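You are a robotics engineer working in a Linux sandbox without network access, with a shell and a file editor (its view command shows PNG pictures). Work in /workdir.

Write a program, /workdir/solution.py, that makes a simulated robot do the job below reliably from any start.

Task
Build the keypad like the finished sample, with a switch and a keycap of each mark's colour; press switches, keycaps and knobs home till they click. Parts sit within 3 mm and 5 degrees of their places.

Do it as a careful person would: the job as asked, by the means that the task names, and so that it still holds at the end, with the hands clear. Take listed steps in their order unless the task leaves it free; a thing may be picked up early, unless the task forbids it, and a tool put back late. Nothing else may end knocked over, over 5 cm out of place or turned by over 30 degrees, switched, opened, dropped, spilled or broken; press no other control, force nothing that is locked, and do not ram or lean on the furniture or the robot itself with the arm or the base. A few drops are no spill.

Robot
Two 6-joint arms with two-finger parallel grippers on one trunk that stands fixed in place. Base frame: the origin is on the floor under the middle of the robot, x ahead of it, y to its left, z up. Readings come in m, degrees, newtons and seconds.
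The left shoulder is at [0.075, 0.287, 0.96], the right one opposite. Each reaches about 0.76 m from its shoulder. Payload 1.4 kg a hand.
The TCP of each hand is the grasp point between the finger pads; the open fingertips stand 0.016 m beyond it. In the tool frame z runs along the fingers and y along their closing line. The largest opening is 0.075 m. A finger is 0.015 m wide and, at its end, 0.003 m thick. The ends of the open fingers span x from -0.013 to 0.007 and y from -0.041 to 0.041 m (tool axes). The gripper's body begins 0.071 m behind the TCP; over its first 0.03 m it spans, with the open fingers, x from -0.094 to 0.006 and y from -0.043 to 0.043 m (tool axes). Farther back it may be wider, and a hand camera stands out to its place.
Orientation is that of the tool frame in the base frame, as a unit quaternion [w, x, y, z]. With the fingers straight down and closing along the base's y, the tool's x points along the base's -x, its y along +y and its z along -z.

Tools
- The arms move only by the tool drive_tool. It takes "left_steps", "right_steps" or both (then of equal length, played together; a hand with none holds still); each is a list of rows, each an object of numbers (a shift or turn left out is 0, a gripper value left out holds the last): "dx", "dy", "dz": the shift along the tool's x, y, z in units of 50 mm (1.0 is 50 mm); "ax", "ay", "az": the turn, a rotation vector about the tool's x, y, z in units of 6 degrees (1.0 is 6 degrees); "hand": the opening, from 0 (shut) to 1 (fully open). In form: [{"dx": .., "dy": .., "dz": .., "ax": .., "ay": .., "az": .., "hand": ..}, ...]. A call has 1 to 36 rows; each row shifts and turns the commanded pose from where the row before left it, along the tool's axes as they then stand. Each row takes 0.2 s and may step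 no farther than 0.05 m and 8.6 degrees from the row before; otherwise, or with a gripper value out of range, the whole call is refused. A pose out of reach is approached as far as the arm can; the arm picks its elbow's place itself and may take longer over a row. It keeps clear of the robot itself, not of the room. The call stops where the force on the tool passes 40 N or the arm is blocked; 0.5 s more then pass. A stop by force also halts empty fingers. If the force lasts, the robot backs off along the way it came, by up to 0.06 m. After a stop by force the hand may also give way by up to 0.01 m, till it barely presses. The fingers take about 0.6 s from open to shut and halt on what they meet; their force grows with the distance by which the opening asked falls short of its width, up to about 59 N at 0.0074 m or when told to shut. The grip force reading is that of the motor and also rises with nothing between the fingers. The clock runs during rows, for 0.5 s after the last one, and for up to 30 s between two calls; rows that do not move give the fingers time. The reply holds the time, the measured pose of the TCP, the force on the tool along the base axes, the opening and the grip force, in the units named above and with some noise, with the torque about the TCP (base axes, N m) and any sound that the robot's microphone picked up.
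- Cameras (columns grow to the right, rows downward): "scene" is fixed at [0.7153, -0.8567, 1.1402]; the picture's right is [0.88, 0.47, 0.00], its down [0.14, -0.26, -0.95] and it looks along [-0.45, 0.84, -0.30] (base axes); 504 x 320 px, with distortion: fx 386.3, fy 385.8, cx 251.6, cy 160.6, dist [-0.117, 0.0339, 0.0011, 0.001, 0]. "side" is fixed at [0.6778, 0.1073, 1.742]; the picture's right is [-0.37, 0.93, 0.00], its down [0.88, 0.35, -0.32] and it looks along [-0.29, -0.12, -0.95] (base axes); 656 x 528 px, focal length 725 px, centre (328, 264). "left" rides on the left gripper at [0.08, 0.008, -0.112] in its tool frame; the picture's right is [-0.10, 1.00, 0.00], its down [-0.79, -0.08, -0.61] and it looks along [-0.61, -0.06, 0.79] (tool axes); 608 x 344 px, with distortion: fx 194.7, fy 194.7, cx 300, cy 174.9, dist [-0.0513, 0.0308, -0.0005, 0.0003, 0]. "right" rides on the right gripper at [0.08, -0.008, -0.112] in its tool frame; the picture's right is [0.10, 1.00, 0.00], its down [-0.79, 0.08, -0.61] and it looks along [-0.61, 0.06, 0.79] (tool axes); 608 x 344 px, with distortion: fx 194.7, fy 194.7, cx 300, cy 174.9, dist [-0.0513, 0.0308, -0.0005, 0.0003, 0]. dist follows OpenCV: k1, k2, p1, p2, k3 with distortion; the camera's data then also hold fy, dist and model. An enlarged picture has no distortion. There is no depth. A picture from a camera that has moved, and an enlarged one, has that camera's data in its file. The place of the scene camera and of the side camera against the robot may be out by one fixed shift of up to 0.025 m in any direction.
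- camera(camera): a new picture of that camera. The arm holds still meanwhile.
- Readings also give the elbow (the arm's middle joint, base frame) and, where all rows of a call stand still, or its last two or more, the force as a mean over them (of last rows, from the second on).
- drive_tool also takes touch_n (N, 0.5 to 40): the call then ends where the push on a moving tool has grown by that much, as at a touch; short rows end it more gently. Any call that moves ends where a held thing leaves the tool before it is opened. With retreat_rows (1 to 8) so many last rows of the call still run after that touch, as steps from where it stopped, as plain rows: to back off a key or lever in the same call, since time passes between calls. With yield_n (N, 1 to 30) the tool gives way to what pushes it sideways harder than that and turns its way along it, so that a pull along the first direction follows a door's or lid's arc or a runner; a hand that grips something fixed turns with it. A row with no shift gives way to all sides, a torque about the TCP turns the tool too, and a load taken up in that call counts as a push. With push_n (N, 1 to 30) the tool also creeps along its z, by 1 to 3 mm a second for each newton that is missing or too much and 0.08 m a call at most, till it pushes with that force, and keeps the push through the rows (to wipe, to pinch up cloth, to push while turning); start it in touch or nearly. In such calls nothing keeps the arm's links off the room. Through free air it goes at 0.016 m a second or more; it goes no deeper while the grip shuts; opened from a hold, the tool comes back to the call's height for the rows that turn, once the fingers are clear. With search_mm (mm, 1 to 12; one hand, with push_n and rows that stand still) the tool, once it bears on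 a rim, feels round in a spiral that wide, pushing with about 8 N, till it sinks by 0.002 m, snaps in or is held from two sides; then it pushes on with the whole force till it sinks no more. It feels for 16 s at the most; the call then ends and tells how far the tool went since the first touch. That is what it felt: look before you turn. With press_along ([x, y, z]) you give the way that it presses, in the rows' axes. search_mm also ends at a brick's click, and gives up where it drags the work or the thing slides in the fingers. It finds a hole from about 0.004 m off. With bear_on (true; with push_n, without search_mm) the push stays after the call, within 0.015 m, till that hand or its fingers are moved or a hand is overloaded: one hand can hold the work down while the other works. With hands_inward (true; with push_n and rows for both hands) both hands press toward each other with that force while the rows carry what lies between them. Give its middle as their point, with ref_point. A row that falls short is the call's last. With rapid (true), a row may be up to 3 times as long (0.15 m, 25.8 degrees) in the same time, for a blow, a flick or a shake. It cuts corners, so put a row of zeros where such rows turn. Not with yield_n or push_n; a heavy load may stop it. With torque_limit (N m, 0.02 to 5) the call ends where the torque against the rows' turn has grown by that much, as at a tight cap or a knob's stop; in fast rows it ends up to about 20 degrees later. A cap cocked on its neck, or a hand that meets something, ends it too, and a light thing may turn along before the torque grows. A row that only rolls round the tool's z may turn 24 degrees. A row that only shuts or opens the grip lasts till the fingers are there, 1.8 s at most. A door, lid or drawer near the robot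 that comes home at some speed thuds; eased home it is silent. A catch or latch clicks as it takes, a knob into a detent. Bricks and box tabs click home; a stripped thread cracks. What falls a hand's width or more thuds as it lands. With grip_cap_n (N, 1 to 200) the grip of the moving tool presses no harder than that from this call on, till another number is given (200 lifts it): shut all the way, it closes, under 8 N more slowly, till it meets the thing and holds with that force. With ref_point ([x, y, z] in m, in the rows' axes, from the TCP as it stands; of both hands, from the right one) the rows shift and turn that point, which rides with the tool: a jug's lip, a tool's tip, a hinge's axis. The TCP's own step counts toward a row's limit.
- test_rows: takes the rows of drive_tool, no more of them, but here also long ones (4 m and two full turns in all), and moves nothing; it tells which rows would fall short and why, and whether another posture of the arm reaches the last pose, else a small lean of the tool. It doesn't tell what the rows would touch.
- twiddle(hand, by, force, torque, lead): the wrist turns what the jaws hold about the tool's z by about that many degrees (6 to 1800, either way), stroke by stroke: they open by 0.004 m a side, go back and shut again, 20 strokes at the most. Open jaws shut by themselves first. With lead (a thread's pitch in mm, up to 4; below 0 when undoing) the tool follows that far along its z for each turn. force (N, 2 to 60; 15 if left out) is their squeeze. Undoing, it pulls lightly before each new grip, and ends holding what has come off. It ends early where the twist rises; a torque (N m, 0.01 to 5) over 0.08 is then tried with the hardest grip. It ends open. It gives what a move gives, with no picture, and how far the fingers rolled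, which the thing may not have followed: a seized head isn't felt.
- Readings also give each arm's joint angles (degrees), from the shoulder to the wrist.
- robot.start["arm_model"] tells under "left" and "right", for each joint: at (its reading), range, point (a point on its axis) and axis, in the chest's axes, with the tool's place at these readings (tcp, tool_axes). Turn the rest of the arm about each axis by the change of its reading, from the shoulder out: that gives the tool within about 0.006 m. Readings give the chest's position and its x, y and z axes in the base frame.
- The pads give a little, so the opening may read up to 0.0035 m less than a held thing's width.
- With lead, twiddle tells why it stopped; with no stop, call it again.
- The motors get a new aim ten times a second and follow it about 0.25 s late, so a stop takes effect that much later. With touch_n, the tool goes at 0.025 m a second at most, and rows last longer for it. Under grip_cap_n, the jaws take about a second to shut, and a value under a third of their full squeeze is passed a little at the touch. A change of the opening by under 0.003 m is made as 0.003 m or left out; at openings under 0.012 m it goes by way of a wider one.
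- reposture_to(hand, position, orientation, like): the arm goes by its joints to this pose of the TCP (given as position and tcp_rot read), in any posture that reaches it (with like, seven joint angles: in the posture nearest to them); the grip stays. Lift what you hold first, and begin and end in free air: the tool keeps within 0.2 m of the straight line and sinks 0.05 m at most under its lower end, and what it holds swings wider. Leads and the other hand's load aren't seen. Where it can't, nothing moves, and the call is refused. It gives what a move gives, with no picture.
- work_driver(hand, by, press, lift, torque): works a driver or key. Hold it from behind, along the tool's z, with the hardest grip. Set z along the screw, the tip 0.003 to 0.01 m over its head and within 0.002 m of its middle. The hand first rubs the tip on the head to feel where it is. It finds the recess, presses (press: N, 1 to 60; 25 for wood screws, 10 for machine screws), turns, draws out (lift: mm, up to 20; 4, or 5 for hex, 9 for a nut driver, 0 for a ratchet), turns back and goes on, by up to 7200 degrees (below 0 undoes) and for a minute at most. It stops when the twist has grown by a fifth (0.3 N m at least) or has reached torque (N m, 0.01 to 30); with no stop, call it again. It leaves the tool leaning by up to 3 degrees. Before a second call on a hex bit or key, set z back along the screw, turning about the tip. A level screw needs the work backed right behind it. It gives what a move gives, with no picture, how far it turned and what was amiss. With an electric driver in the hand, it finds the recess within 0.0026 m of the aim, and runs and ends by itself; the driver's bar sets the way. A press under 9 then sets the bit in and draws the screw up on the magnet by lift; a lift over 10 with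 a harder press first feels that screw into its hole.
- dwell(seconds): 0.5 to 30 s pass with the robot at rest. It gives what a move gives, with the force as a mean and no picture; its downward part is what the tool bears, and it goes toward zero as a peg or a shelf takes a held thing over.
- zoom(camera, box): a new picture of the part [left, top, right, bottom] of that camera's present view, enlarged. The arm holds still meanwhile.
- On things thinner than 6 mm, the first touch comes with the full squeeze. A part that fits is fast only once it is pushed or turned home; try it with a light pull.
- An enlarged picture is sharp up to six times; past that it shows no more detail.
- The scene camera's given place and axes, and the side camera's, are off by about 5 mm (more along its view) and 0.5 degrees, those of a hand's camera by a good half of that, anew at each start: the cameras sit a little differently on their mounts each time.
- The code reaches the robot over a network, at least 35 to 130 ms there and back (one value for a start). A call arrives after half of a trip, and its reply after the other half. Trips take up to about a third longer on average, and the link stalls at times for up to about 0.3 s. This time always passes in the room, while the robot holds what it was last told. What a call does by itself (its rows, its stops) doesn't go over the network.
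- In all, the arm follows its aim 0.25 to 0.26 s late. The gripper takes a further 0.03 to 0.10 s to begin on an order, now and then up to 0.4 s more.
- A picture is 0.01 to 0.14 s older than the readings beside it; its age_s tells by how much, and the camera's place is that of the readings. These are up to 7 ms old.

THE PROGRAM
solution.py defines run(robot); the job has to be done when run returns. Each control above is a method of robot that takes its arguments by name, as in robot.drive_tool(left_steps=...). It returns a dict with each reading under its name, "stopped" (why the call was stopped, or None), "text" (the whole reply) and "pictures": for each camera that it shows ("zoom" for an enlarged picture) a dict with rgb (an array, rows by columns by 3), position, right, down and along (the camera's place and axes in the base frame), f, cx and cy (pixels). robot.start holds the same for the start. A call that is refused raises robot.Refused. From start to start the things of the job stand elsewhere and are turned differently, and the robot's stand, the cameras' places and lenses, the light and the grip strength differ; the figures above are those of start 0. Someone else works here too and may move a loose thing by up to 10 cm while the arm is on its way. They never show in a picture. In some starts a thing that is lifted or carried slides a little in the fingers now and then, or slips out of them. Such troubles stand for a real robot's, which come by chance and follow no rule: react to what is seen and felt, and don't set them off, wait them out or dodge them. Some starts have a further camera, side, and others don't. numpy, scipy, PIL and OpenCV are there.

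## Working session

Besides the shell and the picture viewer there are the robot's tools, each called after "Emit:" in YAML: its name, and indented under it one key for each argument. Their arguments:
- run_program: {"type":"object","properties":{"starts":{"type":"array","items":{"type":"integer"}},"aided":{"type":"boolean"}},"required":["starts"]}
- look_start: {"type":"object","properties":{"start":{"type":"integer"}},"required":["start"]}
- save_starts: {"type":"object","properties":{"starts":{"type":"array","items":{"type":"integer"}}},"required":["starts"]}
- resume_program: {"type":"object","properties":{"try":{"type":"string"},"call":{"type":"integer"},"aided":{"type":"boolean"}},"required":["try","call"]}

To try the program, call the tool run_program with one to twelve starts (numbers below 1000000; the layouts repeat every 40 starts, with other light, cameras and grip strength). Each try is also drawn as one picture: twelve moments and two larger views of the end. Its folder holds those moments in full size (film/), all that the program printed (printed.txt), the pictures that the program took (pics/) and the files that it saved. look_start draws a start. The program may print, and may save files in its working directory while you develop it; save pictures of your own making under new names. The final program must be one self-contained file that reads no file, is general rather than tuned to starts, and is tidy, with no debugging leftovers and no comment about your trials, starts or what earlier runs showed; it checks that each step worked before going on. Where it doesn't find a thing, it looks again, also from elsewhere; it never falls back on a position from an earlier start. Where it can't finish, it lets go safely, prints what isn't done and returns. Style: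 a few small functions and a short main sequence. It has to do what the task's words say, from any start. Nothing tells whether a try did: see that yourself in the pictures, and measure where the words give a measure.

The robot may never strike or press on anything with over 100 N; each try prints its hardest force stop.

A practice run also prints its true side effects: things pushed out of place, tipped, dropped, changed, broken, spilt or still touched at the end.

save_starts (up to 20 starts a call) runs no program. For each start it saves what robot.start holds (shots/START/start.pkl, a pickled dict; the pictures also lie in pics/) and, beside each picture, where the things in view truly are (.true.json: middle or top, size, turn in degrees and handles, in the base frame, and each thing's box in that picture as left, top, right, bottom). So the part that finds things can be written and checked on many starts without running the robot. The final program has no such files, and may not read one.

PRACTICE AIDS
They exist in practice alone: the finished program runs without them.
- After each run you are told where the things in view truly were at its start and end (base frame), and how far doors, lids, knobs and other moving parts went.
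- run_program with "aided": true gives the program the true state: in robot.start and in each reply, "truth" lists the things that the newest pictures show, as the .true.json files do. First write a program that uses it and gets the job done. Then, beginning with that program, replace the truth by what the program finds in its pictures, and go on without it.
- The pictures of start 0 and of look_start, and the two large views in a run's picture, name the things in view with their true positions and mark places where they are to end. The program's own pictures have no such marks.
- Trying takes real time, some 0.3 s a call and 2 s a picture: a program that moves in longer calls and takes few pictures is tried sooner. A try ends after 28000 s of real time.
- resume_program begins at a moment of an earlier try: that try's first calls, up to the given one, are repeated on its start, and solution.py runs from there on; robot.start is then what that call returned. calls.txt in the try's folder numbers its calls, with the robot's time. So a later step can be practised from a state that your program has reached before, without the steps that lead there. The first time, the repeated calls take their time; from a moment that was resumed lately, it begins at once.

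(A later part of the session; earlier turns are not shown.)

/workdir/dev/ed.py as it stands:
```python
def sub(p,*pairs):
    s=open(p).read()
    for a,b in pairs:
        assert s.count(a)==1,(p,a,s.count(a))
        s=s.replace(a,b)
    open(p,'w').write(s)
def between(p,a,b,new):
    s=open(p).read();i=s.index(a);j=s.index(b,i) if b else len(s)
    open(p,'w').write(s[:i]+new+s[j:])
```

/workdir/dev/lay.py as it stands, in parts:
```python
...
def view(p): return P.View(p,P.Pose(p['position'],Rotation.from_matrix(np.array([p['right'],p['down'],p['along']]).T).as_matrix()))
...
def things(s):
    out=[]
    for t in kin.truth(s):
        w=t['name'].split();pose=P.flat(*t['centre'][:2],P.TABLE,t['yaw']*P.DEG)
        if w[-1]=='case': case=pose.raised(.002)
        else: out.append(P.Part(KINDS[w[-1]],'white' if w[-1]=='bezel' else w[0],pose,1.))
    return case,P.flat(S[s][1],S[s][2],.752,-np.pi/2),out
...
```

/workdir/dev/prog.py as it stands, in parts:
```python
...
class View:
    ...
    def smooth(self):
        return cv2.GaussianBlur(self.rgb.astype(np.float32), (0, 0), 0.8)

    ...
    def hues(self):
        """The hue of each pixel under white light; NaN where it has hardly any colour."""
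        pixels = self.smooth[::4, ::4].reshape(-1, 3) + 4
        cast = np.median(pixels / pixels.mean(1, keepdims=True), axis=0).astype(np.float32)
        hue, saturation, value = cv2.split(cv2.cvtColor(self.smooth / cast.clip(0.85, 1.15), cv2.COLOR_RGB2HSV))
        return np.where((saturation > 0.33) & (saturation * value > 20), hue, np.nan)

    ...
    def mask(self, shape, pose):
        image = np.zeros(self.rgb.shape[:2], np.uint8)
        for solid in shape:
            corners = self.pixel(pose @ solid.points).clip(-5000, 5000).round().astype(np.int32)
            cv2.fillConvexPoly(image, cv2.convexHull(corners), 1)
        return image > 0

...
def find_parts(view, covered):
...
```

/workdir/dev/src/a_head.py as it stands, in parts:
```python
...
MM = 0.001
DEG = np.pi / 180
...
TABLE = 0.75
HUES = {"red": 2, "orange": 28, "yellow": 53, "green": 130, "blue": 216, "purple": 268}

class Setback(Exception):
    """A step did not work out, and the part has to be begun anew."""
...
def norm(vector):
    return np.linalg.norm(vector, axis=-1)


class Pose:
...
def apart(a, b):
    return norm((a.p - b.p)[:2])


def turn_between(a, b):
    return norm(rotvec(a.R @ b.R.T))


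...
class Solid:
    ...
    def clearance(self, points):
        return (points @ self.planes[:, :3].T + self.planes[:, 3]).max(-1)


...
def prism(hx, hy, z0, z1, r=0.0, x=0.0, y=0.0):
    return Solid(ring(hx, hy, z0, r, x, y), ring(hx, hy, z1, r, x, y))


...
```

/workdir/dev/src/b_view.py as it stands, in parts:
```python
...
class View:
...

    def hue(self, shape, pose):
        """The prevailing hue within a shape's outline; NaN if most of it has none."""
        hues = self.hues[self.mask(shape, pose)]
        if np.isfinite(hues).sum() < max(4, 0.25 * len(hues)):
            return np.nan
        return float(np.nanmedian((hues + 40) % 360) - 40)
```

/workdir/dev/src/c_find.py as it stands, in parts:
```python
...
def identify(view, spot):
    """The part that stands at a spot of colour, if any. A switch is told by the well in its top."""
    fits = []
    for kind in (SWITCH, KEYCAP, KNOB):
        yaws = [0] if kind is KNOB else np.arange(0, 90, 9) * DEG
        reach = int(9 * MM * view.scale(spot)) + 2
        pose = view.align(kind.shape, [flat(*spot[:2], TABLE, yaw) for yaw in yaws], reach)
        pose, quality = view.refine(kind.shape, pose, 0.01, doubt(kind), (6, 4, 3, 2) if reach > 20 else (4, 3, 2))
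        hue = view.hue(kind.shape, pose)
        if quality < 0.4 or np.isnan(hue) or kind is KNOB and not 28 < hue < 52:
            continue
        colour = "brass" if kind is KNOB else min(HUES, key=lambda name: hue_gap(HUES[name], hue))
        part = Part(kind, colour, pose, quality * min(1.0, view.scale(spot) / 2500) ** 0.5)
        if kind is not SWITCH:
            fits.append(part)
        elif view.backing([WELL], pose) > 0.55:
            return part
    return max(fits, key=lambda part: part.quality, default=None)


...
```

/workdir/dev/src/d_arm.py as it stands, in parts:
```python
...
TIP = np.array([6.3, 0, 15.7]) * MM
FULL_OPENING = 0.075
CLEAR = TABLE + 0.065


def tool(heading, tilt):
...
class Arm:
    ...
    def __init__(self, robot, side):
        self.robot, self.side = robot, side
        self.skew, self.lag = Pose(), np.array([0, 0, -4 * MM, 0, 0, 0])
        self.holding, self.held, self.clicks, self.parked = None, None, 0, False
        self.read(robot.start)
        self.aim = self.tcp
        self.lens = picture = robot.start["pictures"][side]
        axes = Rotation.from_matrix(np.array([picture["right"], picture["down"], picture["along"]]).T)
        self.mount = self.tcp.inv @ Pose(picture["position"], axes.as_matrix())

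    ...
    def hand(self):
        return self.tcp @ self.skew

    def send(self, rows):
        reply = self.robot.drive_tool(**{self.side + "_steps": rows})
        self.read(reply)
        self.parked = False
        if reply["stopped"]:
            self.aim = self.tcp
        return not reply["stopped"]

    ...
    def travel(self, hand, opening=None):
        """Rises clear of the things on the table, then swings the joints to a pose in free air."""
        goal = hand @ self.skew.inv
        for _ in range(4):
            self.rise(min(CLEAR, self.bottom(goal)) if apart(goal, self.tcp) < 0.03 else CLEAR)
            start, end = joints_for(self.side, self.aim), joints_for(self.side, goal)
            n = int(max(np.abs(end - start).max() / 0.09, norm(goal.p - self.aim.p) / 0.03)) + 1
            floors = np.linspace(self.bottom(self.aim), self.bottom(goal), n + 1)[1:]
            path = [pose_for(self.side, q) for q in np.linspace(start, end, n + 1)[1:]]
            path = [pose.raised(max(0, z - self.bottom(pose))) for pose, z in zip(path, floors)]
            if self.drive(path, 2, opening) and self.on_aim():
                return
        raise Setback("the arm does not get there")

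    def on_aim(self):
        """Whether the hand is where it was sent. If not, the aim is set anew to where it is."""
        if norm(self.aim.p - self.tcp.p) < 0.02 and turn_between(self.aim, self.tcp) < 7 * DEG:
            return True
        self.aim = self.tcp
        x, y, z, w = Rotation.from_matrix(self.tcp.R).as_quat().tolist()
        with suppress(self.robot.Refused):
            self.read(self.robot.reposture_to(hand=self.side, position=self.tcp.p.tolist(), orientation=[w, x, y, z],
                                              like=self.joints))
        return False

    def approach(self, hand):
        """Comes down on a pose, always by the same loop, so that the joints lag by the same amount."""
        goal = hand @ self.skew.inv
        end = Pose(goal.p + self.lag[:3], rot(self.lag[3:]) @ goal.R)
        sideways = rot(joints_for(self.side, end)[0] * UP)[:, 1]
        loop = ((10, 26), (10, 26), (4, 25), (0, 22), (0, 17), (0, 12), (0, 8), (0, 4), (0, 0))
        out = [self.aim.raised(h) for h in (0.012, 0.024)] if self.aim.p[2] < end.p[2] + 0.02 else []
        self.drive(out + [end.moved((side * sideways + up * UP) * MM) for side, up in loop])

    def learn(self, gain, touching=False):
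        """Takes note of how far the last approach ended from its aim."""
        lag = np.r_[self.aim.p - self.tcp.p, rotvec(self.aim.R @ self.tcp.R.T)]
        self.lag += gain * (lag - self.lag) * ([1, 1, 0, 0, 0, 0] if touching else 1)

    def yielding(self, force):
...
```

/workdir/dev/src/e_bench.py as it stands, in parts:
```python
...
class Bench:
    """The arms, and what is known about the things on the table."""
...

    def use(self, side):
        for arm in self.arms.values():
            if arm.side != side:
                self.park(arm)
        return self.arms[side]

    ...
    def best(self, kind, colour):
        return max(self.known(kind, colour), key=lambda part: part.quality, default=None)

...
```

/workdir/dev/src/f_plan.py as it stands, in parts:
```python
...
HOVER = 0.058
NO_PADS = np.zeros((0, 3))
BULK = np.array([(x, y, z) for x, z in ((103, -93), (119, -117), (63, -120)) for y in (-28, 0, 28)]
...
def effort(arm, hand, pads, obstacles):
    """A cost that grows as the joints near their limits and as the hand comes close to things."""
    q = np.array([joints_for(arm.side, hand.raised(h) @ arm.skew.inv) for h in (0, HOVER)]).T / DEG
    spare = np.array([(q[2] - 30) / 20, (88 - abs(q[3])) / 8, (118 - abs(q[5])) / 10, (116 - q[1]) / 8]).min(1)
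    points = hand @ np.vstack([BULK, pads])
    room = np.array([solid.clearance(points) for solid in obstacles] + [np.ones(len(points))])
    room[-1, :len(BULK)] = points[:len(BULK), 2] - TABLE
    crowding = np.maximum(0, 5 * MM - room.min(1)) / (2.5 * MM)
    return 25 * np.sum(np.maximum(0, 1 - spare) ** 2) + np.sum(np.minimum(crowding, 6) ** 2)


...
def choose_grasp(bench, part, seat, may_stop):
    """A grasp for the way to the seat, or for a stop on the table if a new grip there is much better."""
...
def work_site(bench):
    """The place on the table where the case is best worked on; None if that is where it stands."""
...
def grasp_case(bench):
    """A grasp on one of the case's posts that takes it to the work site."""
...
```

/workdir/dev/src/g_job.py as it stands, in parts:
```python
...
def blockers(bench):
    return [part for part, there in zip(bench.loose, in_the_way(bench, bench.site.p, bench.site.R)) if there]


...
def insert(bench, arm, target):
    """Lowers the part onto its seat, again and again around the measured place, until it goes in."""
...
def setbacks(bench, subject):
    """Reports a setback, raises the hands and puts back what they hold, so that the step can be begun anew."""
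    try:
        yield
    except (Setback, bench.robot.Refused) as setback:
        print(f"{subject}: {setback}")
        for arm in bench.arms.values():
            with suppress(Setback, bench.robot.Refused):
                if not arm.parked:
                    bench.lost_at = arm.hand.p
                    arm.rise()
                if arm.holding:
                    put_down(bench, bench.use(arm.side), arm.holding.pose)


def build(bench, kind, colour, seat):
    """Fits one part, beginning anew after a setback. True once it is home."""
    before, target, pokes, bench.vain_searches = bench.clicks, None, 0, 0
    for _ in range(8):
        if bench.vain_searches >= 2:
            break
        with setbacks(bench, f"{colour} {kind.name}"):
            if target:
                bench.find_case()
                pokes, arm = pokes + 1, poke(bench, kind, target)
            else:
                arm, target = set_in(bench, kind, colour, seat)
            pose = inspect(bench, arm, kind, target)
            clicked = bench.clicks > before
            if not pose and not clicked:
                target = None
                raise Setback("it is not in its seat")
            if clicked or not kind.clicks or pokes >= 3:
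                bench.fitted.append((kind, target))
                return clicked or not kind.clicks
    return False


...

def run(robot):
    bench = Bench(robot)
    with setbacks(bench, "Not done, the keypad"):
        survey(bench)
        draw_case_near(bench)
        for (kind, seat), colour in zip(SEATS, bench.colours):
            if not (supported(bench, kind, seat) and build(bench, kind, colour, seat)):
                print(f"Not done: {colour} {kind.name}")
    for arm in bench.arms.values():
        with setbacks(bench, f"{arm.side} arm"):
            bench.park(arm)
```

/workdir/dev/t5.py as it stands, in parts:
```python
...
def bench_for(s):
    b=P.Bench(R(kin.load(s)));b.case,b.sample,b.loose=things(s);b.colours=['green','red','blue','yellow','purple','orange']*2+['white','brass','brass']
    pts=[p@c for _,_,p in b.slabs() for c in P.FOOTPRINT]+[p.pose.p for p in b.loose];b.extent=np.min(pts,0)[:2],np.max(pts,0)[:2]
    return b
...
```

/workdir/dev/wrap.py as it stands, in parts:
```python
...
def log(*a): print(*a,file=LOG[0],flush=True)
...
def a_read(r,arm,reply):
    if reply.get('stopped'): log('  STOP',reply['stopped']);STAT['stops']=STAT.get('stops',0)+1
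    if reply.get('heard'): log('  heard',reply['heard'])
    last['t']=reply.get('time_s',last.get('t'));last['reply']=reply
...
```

```bash
cd /workdir/dev; ls ../runs/026_start1/pics | head -20; ls -d ../runs/02*; du -sh ../runs; df -h /workdir | tail -1; cat > t7.py <<'EOF'
from lay import *
import glob,json,sys,collections
def load(f):
    j=json.load(open(f[:-4]+'.json'));j['rgb']=cv2.imread(f)[:,:,::-1].copy();return j
def hue2(v,shape,pose,lim):
    m=v.mask(shape,pose);h=v.hues[m];ok=np.isfinite(h)&(v.smooth[m].max(1)<lim)
    return (np.median((h[ok]+40)%360)-40 if ok.sum()>3 else np.nan),ok.mean()
R=collections.defaultdict(list)
for d in sorted(glob.glob('/workdir/runs/02[346]*')):
    s=int(d.split('start')[1]);case,sample,parts=things(s)
    for f in sorted(glob.glob(d+'/pics/*zoom*.png'))[:12:2]:
        v=view(load(f))
        for p in P.find_parts(v,np.zeros(v.rgb.shape[:2],bool)):
            if p.quality<.4: continue
            t=min(parts,key=lambda t:P.apart(t.pose,p.pose)+.01*(t.kind is not p.kind))
            if P.apart(t.pose,p.pose)<.025 and t.kind is p.kind: R[t.kind.name,t.colour].append((s,v.hue(p.kind.shape,p.pose),*hue2(v,p.kind.shape,p.pose,240)))
for k in sorted(R):
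    a=np.array(R[k]);print(k,len(a),np.nanpercentile(a[:,1],[0,10,50,90,100]).round(0),np.nanpercentile(a[:,2],[0,10,50,90,100]).round(0),np.percentile(a[:,3],[0,10,50]).round(2))
EOF
python3 t7.py
```

```text
000_left.json
000_left.png
000_right.json
000_right.png
000_scene.json
000_scene.png
000_side.json
000_side.png
004_zoom.json
004_zoom.png
005_zoom.json
005_zoom.png
008_zoom.json
008_zoom.png
009_zoom.json
009_zoom.png
012_zoom.json
012_zoom.png
013_zoom.json
013_zoom.png
../runs/020_start12
../runs/021_start12
../runs/022_start11
../runs/022_start14
../runs/022_start2
../runs/022_start3
../runs/022_start31
../runs/022_start6
../runs/023_start12
../runs/024_start1
../runs/024_start14
../runs/024_start31
../runs/024_start6
../runs/025_start1
../runs/025_start14
../runs/025_start31
../runs/026_start1
../runs/026_start10
../runs/026_start31
../runs/027_start10
../runs/028_start10
1.3G	../runs
/dev/vda        252G  3.0G   79G   4% /
('keycap', 'blue') 21 [213. 214. 217. 218. 219.] [216. 216. 218. 218. 219.] [0.41 0.56 0.99]
('keycap', 'green') 11 [130. 131. 132. 134. 134.] [130. 131. 132. 134. 134.] [0.47 0.95 0.99]
('keycap', 'orange') 18 [26. 27. 29. 31. 35.] [26. 26. 27. 28. 28.] [0.41 0.44 0.55]
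('keycap', 'purple') 14 [266. 267. 269. 272. 279.] [266. 267. 269. 270. 273.] [0.5  0.87 1.  ]
('keycap', 'red') 18 [2. 3. 3. 4. 5.] [2. 3. 3. 4. 5.] [0.57 0.63 0.98]
('keycap', 'yellow') 25 [45. 45. 48. 53. 57.] [45. 45. 47. 49. 49.] [0.33 0.41 0.72]
('knob', 'brass') 30 [37. 38. 38. 40. 40.] [37. 37. 38. 40. 40.] [0.45 0.54 0.8 ]
('switch', 'blue') 17 [213. 215. 218. 219. 219.] [214. 215. 218. 219. 219.] [0.55 0.58 0.75]
('switch', 'green') 19 [123. 124. 128. 133. 135.] [123. 124. 128. 133. 135.] [0.44 0.66 0.83]
('switch', 'orange') 15 [25. 25. 27. 30. 30.] [25. 25. 27. 29. 30.] [0.45 0.52 0.84]
('switch', 'purple') 18 [267. 267. 268. 275. 277.] [267. 267. 268. 275. 277.] [0.32 0.61 0.79]
('switch', 'red') 18 [3. 3. 4. 8. 8.] [3. 3. 4. 7. 8.] [0.53 0.55 0.87]
('switch', 'yellow') 18 [46. 47. 49. 52. 55.] [45. 46. 48. 51. 51.] [0.53 0.55 0.65]
```

```bash
cd /workdir/dev; export PYTHONPATH=.; python3 - <<'EOF'
from ed import *
sub('src/a_head.py',('HUES = {"red": 2, "orange": 28, "yellow": 53,','HUES = {"red": 4, "orange": 27, "yellow": 48,'))
between('src/b_view.py','    def hue(self',None,'''    def hue(self, shape, pose):
        """The prevailing hue within a shape's outline, glare left out; NaN if most of it has none."""
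        inside = self.mask(shape, pose)
        coloured = inside & np.isfinite(self.hues)
        if coloured.sum() < max(4, 0.25 * inside.sum()):
            return np.nan
        hues, light = self.hues[coloured], self.smooth[coloured].max(1)
        return float(np.median((hues[light <= max(240, np.percentile(light, 15))] + 40) % 360) - 40)

''')
sub('src/c_find.py',("not 28 < hue < 52","not 31 < hue < 46"))
sub('src/d_arm.py',
("""        self.skew, self.lag = Pose(), np.array([0, 0, -4 * MM, 0, 0, 0])
""","""        self.skew, self.lag, self.shortfalls, self.balked = Pose(), USUAL_LAG, 0, []
"""),
("FULL_OPENING = 0.075\n","FULL_OPENING = 0.075\nUSUAL_LAG = np.array([0, 0, -3 * MM, 0, 0, 0])\nLAG_RANGE = np.r_[[8 * MM] * 3, [5 * DEG] * 3]\n"),
("""        self.parked = False
        if reply["stopped"]:
""","""        self.parked = False
        self.shortfalls += "out of reach" in reply["text"]
        if reply["stopped"]:
"""),
("""        if norm(self.aim.p - self.tcp.p) < 0.02 and turn_between(self.aim, self.tcp) < 7 * DEG:
            return True
        self.aim = self.tcp
""","""        if not self.shortfalls and norm(self.aim.p - self.tcp.p) < 0.02 and turn_between(self.aim, self.tcp) < 7 * DEG:
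            return True
        self.aim, self.lag, self.shortfalls = self.tcp, USUAL_LAG, 0
"""),
("""for side, up in loop])
""","""for side, up in loop])
        if self.shortfalls > 1:
            raise Setback("it is out of reach this way")
"""),
("""        self.lag += gain * (lag - self.lag) * ([1, 1, 0, 0, 0, 0] if touching else 1)
""","""        lag = self.lag + gain * (lag - self.lag) * ([1, 1, 0, 0, 0, 0] if touching else 1)
        self.lag = np.clip(lag, USUAL_LAG - LAG_RANGE, USUAL_LAG + LAG_RANGE)
"""),
("""        raise Setback("the arm does not get there")
""","""        self.balked.append(hand)
        raise Setback("the arm does not get there")
"""))
sub('src/f_plan.py',
("NO_PADS = ","""WIDEST = np.array([(119, 0, -117), (55, 0, -95), (8, -75, -80), (8, 75, -80), (-98, -72, -80), (-98, 72, -80)]) * MM
CROSSBEAM = prism(150, 900, 0, 868)
NO_PADS = """),
('''    """A cost that grows as the joints near their limits and as the hand comes close to things."""
''','''    """A cost that grows as the joints near their limits, as the hand comes close to things, and where it failed."""
'''),
("(q[2] - 30) / 20, (88 - abs(q[3])) / 8, (118 - abs(q[5])) / 10,","(q[2] - 33) / 24, (88 - abs(q[3])) / 10, (118 - abs(q[5])) / 16,"),
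("""    crowding = np.maximum(0, 5 * MM - room.min(1)) / (2.5 * MM)
    return 25 * np.sum(np.maximum(0, 1 - spare) ** 2) + np.sum(np.minimum(crowding, 6) ** 2)
""","""    room = np.r_[room.min(1), CROSSBEAM.clearance(hand @ arm.skew.inv @ WIDEST).min() - 3 * MM]
    crowding = np.maximum(0, 5 * MM - room) / (2.5 * MM)
    failures = sum(apart(hand, other) < 0.04 and turn_between(hand, other) < 20 * DEG for other in arm.balked)
    return 25 * np.sum(np.maximum(0, 1 - spare) ** 2) + np.sum(np.minimum(crowding, 6) ** 2) + 5 * failures
"""))
sub('src/g_job.py',
("""                    bench.lost_at = arm.hand.p
""","""                    bench.lost_at = arm.hand.p
                    arm.balked.append(arm.hand)
"""),
("""    before, target, pokes, bench.vain_searches = bench.clicks, None, 0, 0
""","""    bench.begin_step()
    before, target, pokes = bench.clicks, None, 0
"""))
sub('src/e_bench.py',("""    def use(self, side):
""","""    def begin_step(self):
        self.vain_searches = 0
        for arm in self.arms.values():
            arm.balked = []

    def use(self, side):
"""))
sub('wrap.py',
("""    if reply.get('heard'): log""","""    for l in reply.get('text','').split('\\n'):
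        if 'out of reach' in l: log('  SHORT',l[:6],l[55:220]);STAT['short']=STAT.get('short',0)+1
    if reply.get('heard'): log"""),
("""def run(robot):
""","""RESUME=None
class Counted:
    def __init__(s,r): s.r=r;s.n=0;s.start=r.start;s.Refused=r.Refused
    def __getattr__(s,k):
        f=getattr(s.r,k)
        def g(**a): s.n+=1;return f(**a)
        return g
def snapshot(bench,k):
    import copy
    r=bench.robot;b=copy.copy(bench);b.robot=None;b.arms={s:copy.copy(a) for s,a in bench.arms.items()}
    for a in b.arms.values(): a.robot=None;a.lens={**a.lens,'rgb':np.zeros(a.lens['rgb'].shape,'u1')}
    class Pk(pickle.Pickler):
        def persistent_id(s,o): return o.name if isinstance(o,P.Kind) and not o.case else None
    os.makedirs('st',exist_ok=True);Pk(open(f'st/{r.n}.pkl','wb')).dump((b,k));log(f'#### step {k} call {r.n}')
def restore(robot,f):
    class U(pickle.Unpickler):
        def persistent_load(s,n): return getattr(P,n.upper())
    b,k=U(open(f,'rb')).load();b.robot=robot
    fresh=P.Bench.__new__(P.Bench)
    for a in b.arms.values(): a.robot=robot
    return b,k
def run(robot):
    robot=Counted(robot);b0=P.build;first=[0]
    def build(bench,kind,colour,seat):
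        k=[s is seat for _,s in P.SEATS].index(True)
        if k<first[0]: return True
        snapshot(bench,k);return b0(bench,kind,colour,seat)
    P.build=build
    if RESUME:
        bench,first[0]=restore(robot,RESUME);robot.n=int(RESUME.split('/')[-1][:-4])
        P.Bench=lambda robot:bench;P.survey=P.draw_case_near=lambda bench:None
"""))
EOF
sh mk.sh; cat > /workdir/solution.py <<'EOF'
import sys; sys.path.insert(0,'/workdir/dev')
import wrap
run=wrap.run
EOF
cat > t8.py <<'EOF'
from t5 import *
# offline: cost of the best pick for every part, and of the best placing
for s in range(40):
    b=bench_for(s);site=P.work_site(b);o=[]
    if site: b.site=site;g=P.grasp_case(b);o.append(f'case:{g.cost:.0f}');b.case=site;b.loose=[p for p in b.loose if p not in P.blockers(b)]
    for (kind,seat),c in zip(P.SEATS,b.colours):
        p=b.best(kind,c)
        if p:
            g=P.choose_grasp(b,p,seat,True);o.append(f"{g.cost:.0f}{'*' if g.stop else ''}");b.loose.remove(p)
        b.fitted.append((kind,seat))
    print(s,*o,flush=True)
EOF
timeout 560 python3 t8.py
```

```text
Traceback (most recent call last):
  File "/workdir/dev/t8.py", line 1, in <module>
    from t5 import *
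  File "/workdir/dev/t5.py", line 1, in <module>
    from lay import *
  File "/workdir/dev/lay.py", line 1, in <module>
    import numpy as np,kin,prog as P,pickle,os,cv2
  File "/workdir/dev/prog.py", line 12, in <module>
    import cv2
ModuleNotFoundError: No module named 'cv2'
```

```bash
cd /workdir/dev; echo $PYTHONPATH; time timeout 560 python3 t8.py
```

```text
0 case:3 0* 5* 0 0 0* 0* 1 0* 0* 1* 1 3* 1*
1 case:1 0 3 0 1 0 1* 0 1 0* 0* 0 0 0
2 case:0 1 1* 2* 0* 0* 1 1 0* 4 0 2* 1*
3 case:1 0* 0* 1 0* 2* 0 0* 2* 0 0 5 0 0 2
4 case:1 0* 1* 0* 0* 0 0* 0 0 0 3 2 1 0 0 0
5 case:0 0* 2 0* 0* 0* 0* 1 0 0 0 2* 0 0 0
6 case:2 2* 0* 0 0* 1* 0* 0 0 0 0 2 0 4
7 case:2 0 0 0* 5* 0 0 3* 0* 3 0 0 3* 2 3* 0*
8 case:2 0 0 0 0 0 0 0 0 0* 0* 0 0
9 case:1 0 0 0 0 0 0 1* 0 0 0 0 3 0 0 0
10 1 0 1 0 0 0 1 1 0 4 0 0* 0 0 0
11 case:3 5 0* 1* 0* 5 3* 2 13* 1* 3 3
12 case:2 5 0* 2 0* 0* 0* 2* 3 0 2* 1 4 0
13 case:1 0* 0* 0* 0* 0* 0* 3 0* 3 2 3 0 0 0 2*
14 case:3 0 0 0 2* 0* 0* 2* 1 0* 2* 0* 0* 1*
15 case:2 0 0* 0 0* 2 0* 0 0 0 3* 0 0 2
16 0* 1 2 2 4 6 0* 0* 2 3 3 2 1 0* 4
17 0 0 3 1* 2 1 1* 2 0 0 0* 3* 0 1* 5
18 case:0 2* 2* 0 0 0 1 1* 0 1* 5* 2 4 0 0* 0
19 0 0 1 2 4 5 0* 0 3 3 4 5 1 5 3
20 case:2 0 1* 30* 0 0* 1* 0* 0* 0* 1 0 0 0*
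21 2 3 5 1* 0* 0* 2 3 2 1 1 0 1 0* 0
22 case:3 0* 0* 0 0* 0 0 2* 0 0 0 2 0 0 5
23 case:1 0 0 0 3* 3* 0* 1 2* 0* 0 0* 4
24 case:1 0 0 3 1 1 0* 0 5 0* 2 0 0* 4
25 case:2 0 1 0 0* 0* 0 2 0 1* 0 1* 0
26 2 3 5 0* 1 0* 4 3 5 3 1* 0 1 0* 1
27 1 1 0 0 0 0 1 2 5 2 1 0 0 3 0
28 case:1 0 0 0 0 1 1 0* 3 0 1 1 0 0* 0
29 5 1 1 0* 3 5 1* 5 3 2 2* 6 1 0* 4
30 0 0 0 1 0 0 0 4 0 0 1 0 0 0 0
31 case:4 0 0 0 0 2* 2* 0* 0* 0* 1* 0* 1 2* 0*
32 0 0 0 0 1 0 2 2 0 1 0 0 0 0 0
33 case:1 4 0 0 2* 0 3* 4* 3 3* 0* 0 0 0*
34 0 0 1 1 2 3 1* 0 1 1 2 4 0 3 3
35 3 1 1* 0 2 0* 1 1 0 2 0 1* 0 2 0
36 2 1 1 0 0 0 2 3 1 0 0* 0* 0 0 1
37 case:1 2 0* 0 4 1* 1* 3 0 0* 2* 0 2
38 5 0* 0 0* 0 1 1 0 0 0 3 0 0 0 0
39 case:1 2* 0 0 0 7 0 2 3* 1* 0* 0 3* 0*
real	2m20.251s
user	2m18.386s
sys	0m1.732s
```

Emit:
run_program:
  starts: [1047,1060,1051,1054,1072,1079,1062,1059]

```text
start 1047: the program ran to its end; ended at 1178 s after 636 calls; force stops 0; side effects: none; picture: runs/029_start1047/film.png
truly, at the start (base frame, m): keypad case middle [0.564, 0.029, 0.768], turned -89.0 degrees; keypad bezel middle [0.492, 0.021, 0.754], turned -93.0 degrees; green key switch middle [0.488, 0.224, 0.758], turned 63.0 degrees; green keycap middle [0.627, 0.06, 0.755], turned 54.0 degrees; red key switch middle [0.439, 0.305, 0.758], turned -172.0 degrees; red keycap middle [0.535, -0.23, 0.755], turned -15.0 degrees; blue key switch middle [0.525, -0.106, 0.758], turned 110.0 degrees; blue keycap middle [0.418, -0.075, 0.755], turned 30.0 degrees; yellow key switch middle [0.631, 0.115, 0.758], turned 138.0 degrees; yellow keycap middle [0.417, -0.033, 0.755], turned -53.0 degrees; purple key switch middle [0.476, 0.331, 0.758], turned 114.0 degrees; purple keycap middle [0.383, 0.048, 0.755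], turned -44.0 degrees; orange key switch middle [0.429, 0.36, 0.758], turned 83.0 degrees; orange keycap middle [0.644, -0.078, 0.755], turned -75.0 degrees; brass knob middle [0.63, -0.033, 0.758], turned 28.0 degrees; brass knob middle [0.534, -0.149, 0.758], turned -24.0 degrees
truly, at the end (base frame, m): keypad case middle [0.414, 0.176, 0.768], turned -91.0 degrees; keypad bezel middle [0.414, 0.176, 0.77], turned -91.0 degrees; green key switch middle [0.415, 0.224, 0.769], turned 0.0 degrees; green keycap middle [0.415, 0.224, 0.777], turned -1.0 degrees; red key switch middle [0.414, 0.204, 0.769], turned 89.0 degrees; red keycap middle [0.414, 0.204, 0.777], turned -91.0 degrees; blue key switch middle [0.414, 0.185, 0.769], turned 89.0 degrees; blue keycap middle [0.414, 0.185, 0.777], turned -1.0 degrees; yellow key switch middle [0.414, 0.166, 0.769], turned 89.0 degrees; yellow keycap middle [0.414, 0.166, 0.777], turned -1.0 degrees; purple key switch middle [0.413, 0.147, 0.769], turned -1.0 degrees; purple keycap middle [0.413, 0.147, 0.777], turned -1.0 degrees; orange key switch middle [0.413, 0.128, 0.769], turned -2.0 degrees; orange keycap middle [0.413, 0.128, 0.777], turned 89.0 degrees; brass knob middle [0.415, 0.252, 0.782], turned -138.0 degrees; brass knob middle [0.412, 0.1, 0.782], turned 4.0 degrees
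{'calls': 423, 'relay': 9, 'poke': 6, 'setbacks': {}} real 877

start 1060: the program ran to its end; ended at 1595 s after 866 calls; force stops 2, the hardest at 40 N; side effects: none; picture: runs/029_start1060/film.png
truly, at the start (base frame, m): keypad case middle [0.573, 0.05, 0.768], turned -88.0 degrees; keypad bezel middle [0.455, 0.02, 0.754], turned -90.0 degrees; green key switch middle [0.49, 0.253, 0.758], turned 66.0 degrees; green keycap middle [0.557, -0.176, 0.755], turned 177.0 degrees; red key switch middle [0.575, -0.094, 0.758], turned -135.0 degrees; red keycap middle [0.593, -0.214, 0.755], turned 139.0 degrees; blue key switch middle [0.631, 0.066, 0.758], turned 25.0 degrees; blue keycap middle [0.471, -0.113, 0.755], turned -170.0 degrees; yellow key switch middle [0.458, 0.187, 0.758], turned -79.0 degrees; yellow keycap middle [0.421, -0.115, 0.755], turned -90.0 degrees; purple key switch middle [0.484, 0.29, 0.758], turned 106.0 degrees; purple keycap middle [0.515, -0.165, 0.755], turned -44.0 degrees; orange key switch middle [0.44, 0.149, 0.758], turned 75.0 degrees; orange keycap middle [0.414, 0.06, 0.755], turned -60.0 degrees; brass knob middle [0.394, 0.004, 0.758], turned 131.0 degrees; brass knob middle [0.566, -0.258, 0.758], turned 155.0 degrees
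truly, at the end (base frame, m): keypad case middle [0.451, 0.223, 0.768], turned -75.0 degrees; keypad bezel middle [0.452, 0.223, 0.77], turned -75.0 degrees; green key switch middle [0.439, 0.269, 0.769], turned -76.0 degrees; green keycap middle [0.439, 0.269, 0.777], turned 106.0 degrees; red key switch middle [0.444, 0.251, 0.769], turned 105.0 degrees; red keycap middle [0.444, 0.251, 0.777], turned 16.0 degrees; blue key switch middle [0.449, 0.232, 0.769], turned -74.0 degrees; blue keycap middle [0.449, 0.232, 0.777], turned 15.0 degrees; yellow key switch middle [0.454, 0.214, 0.769], turned 105.0 degrees; yellow keycap middle [0.454, 0.214, 0.777], turned -164.0 degrees; purple key switch middle [0.459, 0.196, 0.769], turned -75.0 degrees; purple keycap middle [0.459, 0.196, 0.777], turned -74.0 degrees; orange key switch middle [0.464, 0.177, 0.769], turned -75.0 degrees; orange keycap middle [0.464, 0.177, 0.777], turned -164.0 degrees; brass knob middle [0.431, 0.296, 0.782], turned 132.0 degrees; brass knob middle [0.471, 0.15, 0.782], turned -7.0 degrees
{'calls': 586, 'relay': 21, 'poke': 6, 'setbacks': {'blue keycap: it does not go in': 1}, 'short': 1, 'offaim': 1, 'stops': 2} real 1196

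start 1051: the program ran to its end; ended at 1253 s after 694 calls; force stops 0; side effects: none; picture: runs/029_start1051/film.png
truly, at the start (base frame, m): keypad case middle [0.575, 0.076, 0.768], turned -92.0 degrees; keypad bezel middle [0.469, 0.103, 0.754], turned -91.0 degrees; green key switch middle [0.458, 0.319, 0.758], turned -84.0 degrees; green keycap middle [0.516, -0.075, 0.755], turned 97.0 degrees; red key switch middle [0.483, 0.269, 0.758], turned 124.0 degrees; red keycap middle [0.549, -0.194, 0.755], turned 131.0 degrees; blue key switch middle [0.522, 0.104, 0.758], turned 127.0 degrees; blue keycap middle [0.448, -0.017, 0.755], turned 77.0 degrees; yellow key switch middle [0.497, 0.355, 0.758], turned -142.0 degrees; yellow keycap middle [0.595, -0.049, 0.755], turned 81.0 degrees; purple key switch middle [0.516, -0.023, 0.758], turned 153.0 degrees; purple keycap middle [0.415, -0.14, 0.755], turned -154.0 degrees; orange key switch middle [0.411, -0.064, 0.758], turned 79.0 degrees; orange keycap middle [0.636, -0.018, 0.755], turned 57.0 degrees; brass knob middle [0.464, 0.224, 0.758], turned -95.0 degrees; brass knob middle [0.487, -0.181, 0.758], turned -60.0 degrees
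truly, at the end (base frame, m): keypad case middle [0.443, 0.308, 0.768], turned -93.0 degrees; keypad bezel middle [0.443, 0.308, 0.77], turned -93.0 degrees; green key switch middle [0.445, 0.356, 0.769], turned 86.0 degrees; green keycap middle [0.445, 0.356, 0.777], turned 88.0 degrees; red key switch middle [0.444, 0.336, 0.769], turned 88.0 degrees; red keycap middle [0.444, 0.336, 0.777], turned -2.0 degrees; blue key switch middle [0.443, 0.317, 0.769], turned 88.0 degrees; blue keycap middle [0.443, 0.317, 0.777], turned 88.0 degrees; yellow key switch middle [0.443, 0.298, 0.769], turned 87.0 degrees; yellow keycap middle [0.443, 0.298, 0.777], turned -2.0 degrees; purple key switch middle [0.442, 0.279, 0.769], turned 88.0 degrees; purple keycap middle [0.442, 0.279, 0.777], turned 177.0 degrees; orange key switch middle [0.441, 0.26, 0.769], turned 89.0 degrees; orange keycap middle [0.441, 0.26, 0.777], turned -2.0 degrees; brass knob middle [0.447, 0.384, 0.782], turned -126.0 degrees; brass knob middle [0.439, 0.232, 0.782], turned 178.0 degrees
{'calls': 462, 'relay': 13, 'poke': 6, 'short': 2, 'setbacks': {'orange keycap: the hand does not get round it': 1, 'orange keycap: it is not where it was seen': 1}, 'offaim': 1} real 911

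start 1054: the program ran to its end; ended at 1608 s after 870 calls; force stops 0; side effects: none; picture: runs/029_start1054/film.png
truly, at the start (base frame, m): keypad case middle [0.592, -0.068, 0.768], turned -170.0 degrees; keypad bezel middle [0.513, -0.146, 0.754], turned 0.0 degrees; green key switch middle [0.409, 0.077, 0.758], turned -101.0 degrees; green keycap middle [0.509, -0.307, 0.755], turned 78.0 degrees; red key switch middle [0.401, 0.22, 0.758], turned 116.0 degrees; red keycap middle [0.634, -0.331, 0.755], turned 154.0 degrees; blue key switch middle [0.413, 0.148, 0.758], turned 117.0 degrees; blue keycap middle [0.418, -0.031, 0.755], turned -161.0 degrees; yellow key switch middle [0.565, 0.014, 0.758], turned 167.0 degrees; yellow keycap middle [0.488, 0.037, 0.755], turned 19.0 degrees; purple key switch middle [0.475, 0.092, 0.758], turned 128.0 degrees; purple keycap middle [0.549, -0.305, 0.755], turned 94.0 degrees; orange key switch middle [0.503, -0.228, 0.758], turned 75.0 degrees; orange keycap middle [0.645, -0.149, 0.755], turned 113.0 degrees; brass knob middle [0.458, -0.077, 0.758], turned -144.0 degrees; brass knob middle [0.62, -0.219, 0.758], turned 78.0 degrees
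truly, at the end (base frame, m): keypad case middle [0.47, 0.111, 0.768], turned -92.0 degrees; keypad bezel middle [0.47, 0.111, 0.77], turned -92.0 degrees; green key switch middle [0.471, 0.158, 0.769], turned 178.0 degrees; green keycap middle [0.471, 0.158, 0.777], turned 87.0 degrees; red key switch middle [0.471, 0.139, 0.769], turned 88.0 degrees; red keycap middle [0.471, 0.139, 0.777], turned 178.0 degrees; blue key switch middle [0.47, 0.12, 0.769], turned 88.0 degrees; blue keycap middle [0.47, 0.12, 0.777], turned 88.0 degrees; yellow key switch middle [0.469, 0.101, 0.769], turned 88.0 degrees; yellow keycap middle [0.469, 0.101, 0.777], turned -93.0 degrees; purple key switch middle [0.469, 0.082, 0.769], turned 89.0 degrees; purple keycap middle [0.469, 0.082, 0.777], turned 88.0 degrees; orange key switch middle [0.468, 0.063, 0.769], turned 88.0 degrees; orange keycap middle [0.468, 0.063, 0.777], turned -91.0 degrees; brass knob middle [0.472, 0.187, 0.782], turned 105.0 degrees; brass knob middle [0.467, 0.035, 0.782], turned 33.0 degrees
{'calls': 585, 'relay': 22, 'poke': 6, 'setbacks': {'purple switch: it is not where it was seen': 1, 'brass knob: the hand does not get round it': 2}} real 1141

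start 1072: the program ran to its end; ended at 943 s after 503 calls; force stops 0; side effects: none; picture: runs/029_start1072/film.png
truly, at the start (base frame, m): keypad case middle [0.42, 0.02, 0.768], turned -90.0 degrees; keypad bezel middle [0.289, 0.004, 0.754], turned -91.0 degrees; green key switch middle [0.25, 0.147, 0.758], turned 83.0 degrees; green keycap middle [0.496, 0.038, 0.755], turned -129.0 degrees; red key switch middle [0.312, 0.26, 0.758], turned 102.0 degrees; red keycap middle [0.477, -0.163, 0.755], turned -171.0 degrees; blue key switch middle [0.331, 0.152, 0.758], turned 121.0 degrees; blue keycap middle [0.356, 0.043, 0.755], turned 60.0 degrees; yellow key switch middle [0.29, 0.159, 0.758], turned 19.0 degrees; yellow keycap middle [0.364, -0.123, 0.755], turned -44.0 degrees; purple key switch middle [0.254, 0.204, 0.758], turned -31.0 degrees; purple keycap middle [0.441, -0.2, 0.755], turned -177.0 degrees; orange key switch middle [0.351, -0.011, 0.758], turned -112.0 degrees; orange keycap middle [0.282, -0.237, 0.755], turned 127.0 degrees; brass knob middle [0.364, 0.101, 0.758], turned 18.0 degrees; brass knob middle [0.264, -0.189, 0.758], turned -70.0 degrees
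truly, at the end (base frame, m): keypad case middle [0.42, 0.02, 0.768], turned -90.0 degrees; keypad bezel middle [0.42, 0.019, 0.77], turned -90.0 degrees; green key switch middle [0.42, 0.068, 0.769], turned 0.0 degrees; green keycap middle [0.42, 0.068, 0.777], turned -180.0 degrees; red key switch middle [0.42, 0.049, 0.769], turned 90.0 degrees; red keycap middle [0.42, 0.049, 0.777], turned -90.0 degrees; blue key switch middle [0.42, 0.029, 0.769], turned 90.0 degrees; blue keycap middle [0.42, 0.029, 0.777], turned -90.0 degrees; yellow key switch middle [0.42, 0.01, 0.769], turned 0.0 degrees; yellow keycap middle [0.42, 0.01, 0.777], turned 90.0 degrees; purple key switch middle [0.42, -0.009, 0.769], turned -179.0 degrees; purple keycap middle [0.42, -0.009, 0.777], turned 180.0 degrees; orange key switch middle [0.42, -0.028, 0.769], turned 2.0 degrees; orange keycap middle [0.42, -0.028, 0.777], turned 90.0 degrees; brass knob middle [0.42, 0.096, 0.782], turned 62.0 degrees; brass knob middle [0.42, -0.056, 0.782], turned -129.0 degrees
{'calls': 323, 'poke': 6, 'setbacks': {}} real 755

start 1079: the program ran to its end; ended at 1303 s after 714 calls; force stops 0; side effects: none; picture: runs/029_start1079/film.png
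truly, at the start (base frame, m): keypad case middle [0.561, 0.081, 0.768], turned -89.0 degrees; keypad bezel middle [0.472, 0.05, 0.754], turned -77.0 degrees; green key switch middle [0.613, 0.17, 0.758], turned -174.0 degrees; green keycap middle [0.43, 0.063, 0.755], turned 64.0 degrees; red key switch middle [0.406, 0.426, 0.758], turned -106.0 degrees; red keycap middle [0.384, 0.118, 0.755], turned -8.0 degrees; blue key switch middle [0.49, 0.195, 0.758], turned 10.0 degrees; blue keycap middle [0.391, -0.078, 0.755], turned -145.0 degrees; yellow key switch middle [0.437, 0.298, 0.758], turned 69.0 degrees; yellow keycap middle [0.627, 0.076, 0.755], turned 156.0 degrees; purple key switch middle [0.448, 0.398, 0.758], turned -9.0 degrees; purple keycap middle [0.542, -0.152, 0.755], turned -33.0 degrees; orange key switch middle [0.41, 0.172, 0.758], turned -70.0 degrees; orange keycap middle [0.502, -0.105, 0.755], turned 39.0 degrees; brass knob middle [0.629, -0.049, 0.758], turned -72.0 degrees; brass knob middle [0.49, -0.215, 0.758], turned 72.0 degrees
truly, at the end (base frame, m): keypad case middle [0.427, 0.252, 0.768], turned -91.0 degrees; keypad bezel middle [0.427, 0.251, 0.77], turned -91.0 degrees; green key switch middle [0.428, 0.3, 0.769], turned 89.0 degrees; green keycap middle [0.428, 0.3, 0.777], turned -90.0 degrees; red key switch middle [0.427, 0.28, 0.769], turned 179.0 degrees; red keycap middle [0.427, 0.28, 0.777], turned -1.0 degrees; blue key switch middle [0.427, 0.261, 0.769], turned -93.0 degrees; blue keycap middle [0.427, 0.261, 0.777], turned -179.0 degrees; yellow key switch middle [0.427, 0.242, 0.769], turned -91.0 degrees; yellow keycap middle [0.427, 0.242, 0.777], turned 89.0 degrees; purple key switch middle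 [0.426, 0.223, 0.769], turned -91.0 degrees; purple keycap middle [0.426, 0.223, 0.777], turned -91.0 degrees; orange key switch middle [0.426, 0.204, 0.769], turned 179.0 degrees; orange keycap middle [0.426, 0.204, 0.777], turned -91.0 degrees; brass knob middle [0.426, 0.176, 0.782], turned 124.0 degrees; brass knob middle [0.428, 0.328, 0.782], turned -77.0 degrees
{'calls': 465, 'relay': 9, 'poke': 6, 'setbacks': {'green keycap: the hand does not get round it': 4}} real 974

start 1062: the program ran to its end; ended at 971 s after 562 calls; force stops 0; side effects: none; picture: runs/029_start1062/film.png
truly, at the start (base frame, m): keypad case middle [0.535, -0.008, 0.768], turned 126.0 degrees; keypad bezel middle [0.406, -0.046, 0.754], turned -91.0 degrees; green key switch middle [0.39, 0.151, 0.758], turned 128.0 degrees; green keycap middle [0.639, -0.299, 0.755], turned -67.0 degrees; red key switch middle [0.448, 0.343, 0.758], turned -24.0 degrees; red keycap middle [0.528, -0.296, 0.755], turned -53.0 degrees; blue key switch middle [0.503, -0.174, 0.758], turned -59.0 degrees; blue keycap middle [0.5, -0.132, 0.755], turned 87.0 degrees; yellow key switch middle [0.443, 0.295, 0.758], turned -96.0 degrees; yellow keycap middle [0.455, -0.126, 0.755], turned 1.0 degrees; purple key switch middle [0.355, -0.08, 0.758], turned 65.0 degrees; purple keycap middle [0.551, -0.159, 0.755], turned -151.0 degrees; orange key switch middle [0.353, 0.043, 0.758], turned -73.0 degrees; orange keycap middle [0.55, -0.226, 0.755], turned 159.0 degrees; brass knob middle [0.378, -0.187, 0.758], turned -138.0 degrees; brass knob middle [0.6, -0.206, 0.758], turned -169.0 degrees
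truly, at the end (base frame, m): keypad case middle [0.455, -0.243, 0.768], turned -173.0 degrees; keypad bezel middle [0.456, -0.243, 0.77], turned -173.0 degrees; green key switch middle [0.503, -0.237, 0.769], turned 9.0 degrees; green keycap middle [0.503, -0.237, 0.777], turned -172.0 degrees; red key switch middle [0.484, -0.239, 0.769], turned -173.0 degrees; red keycap middle [0.484, -0.239, 0.777], turned 7.0 degrees; blue key switch middle [0.465, -0.242, 0.769], turned -83.0 degrees; blue keycap middle [0.465, -0.242, 0.777], turned 7.0 degrees; yellow key switch middle [0.446, -0.244, 0.769], turned 97.0 degrees; yellow keycap middle [0.446, -0.244, 0.777], turned 7.0 degrees; purple key switch middle [0.427, -0.246, 0.769], turned 97.0 degrees; purple keycap middle [0.427, -0.246, 0.777], turned -173.0 degrees; orange key switch middle [0.408, -0.249, 0.769], turned -83.0 degrees; orange keycap middle [0.408, -0.249, 0.777], turned 6.0 degrees; brass knob middle [0.38, -0.252, 0.782], turned -161.0 degrees; brass knob middle [0.531, -0.233, 0.782], turned 110.0 degrees
{'calls': 369, 'relay': 6, 'setbacks': {'green switch: it is not where it was seen': 1}, 'poke': 5} real 760

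start 1059: the program ran to its end; ended at 1794 s after 849 calls; force stops 1, the hardest at 40 N; side effects: none; picture: runs/029_start1059/film.png
truly, at the start (base frame, m): keypad case middle [0.52, 0.12, 0.768], turned -90.0 degrees; keypad bezel middle [0.387, 0.187, 0.754], turned -95.0 degrees; green key switch middle [0.455, 0.118, 0.758], turned -176.0 degrees; green keycap middle [0.465, -0.135, 0.755], turned -75.0 degrees; red key switch middle [0.419, 0.451, 0.758], turned 33.0 degrees; red keycap middle [0.436, 0.028, 0.755], turned 177.0 degrees; blue key switch middle [0.451, 0.248, 0.758], turned 47.0 degrees; blue keycap middle [0.479, -0.005, 0.755], turned -128.0 degrees; yellow key switch middle [0.405, 0.352, 0.758], turned 91.0 degrees; yellow keycap middle [0.458, 0.193, 0.755], turned 134.0 degrees; purple key switch middle [0.37, 0.316, 0.758], turned 60.0 degrees; purple keycap middle [0.366, -0.005, 0.755], turned 129.0 degrees; orange key switch middle [0.582, 0.15, 0.758], turned 100.0 degrees; orange keycap middle [0.434, -0.058, 0.755], turned -102.0 degrees; brass knob middle [0.58, 0.11, 0.758], turned 72.0 degrees; brass knob middle [0.402, -0.103, 0.758], turned 52.0 degrees
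truly, at the end (base frame, m): keypad case middle [0.503, 0.121, 0.768], turned -81.0 degrees; keypad bezel middle [0.503, 0.121, 0.77], turned -81.0 degrees; green key switch middle [0.496, 0.168, 0.769], turned -82.0 degrees; green keycap middle [0.496, 0.168, 0.777], turned -170.0 degrees; red key switch middle [0.499, 0.15, 0.768], turned -81.0 degrees; red keycap middle [0.499, 0.15, 0.777], turned 100.0 degrees; blue key switch middle [0.502, 0.131, 0.768], turned 9.0 degrees; blue keycap middle [0.502, 0.131, 0.777], turned -171.0 degrees; yellow key switch middle [0.505, 0.112, 0.769], turned 100.0 degrees; yellow keycap middle [0.449, 0.191, 0.755], turned 134.0 degrees; purple key switch middle [0.508, 0.093, 0.769], turned 9.0 degrees; purple keycap middle [0.508, 0.093, 0.777], turned 100.0 degrees; orange key switch middle [0.511, 0.074, 0.769], turned 10.0 degrees; orange keycap middle [0.511, 0.074, 0.777], turned -80.0 degrees; brass knob middle [0.516, 0.046, 0.782], turned 21.0 degrees; brass knob middle [0.437, -0.058, 0.76], turned 65.0 degrees
{'calls': 529, 'poke': 3, 'relay': 3, 'setbacks': {'red keycap: the fingers missed it': 1, 'red keycap: it does not go in': 1, 'yellow keycap: the hand does not get round it': 8, 'Not done: yellow keycap': 1, 'brass knob: it is not where it was seen': 8, 'Not done: brass knob': 1, 'brass knob: it slipped out of the fingers': 1}, 'stops': 2} real 1307
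```

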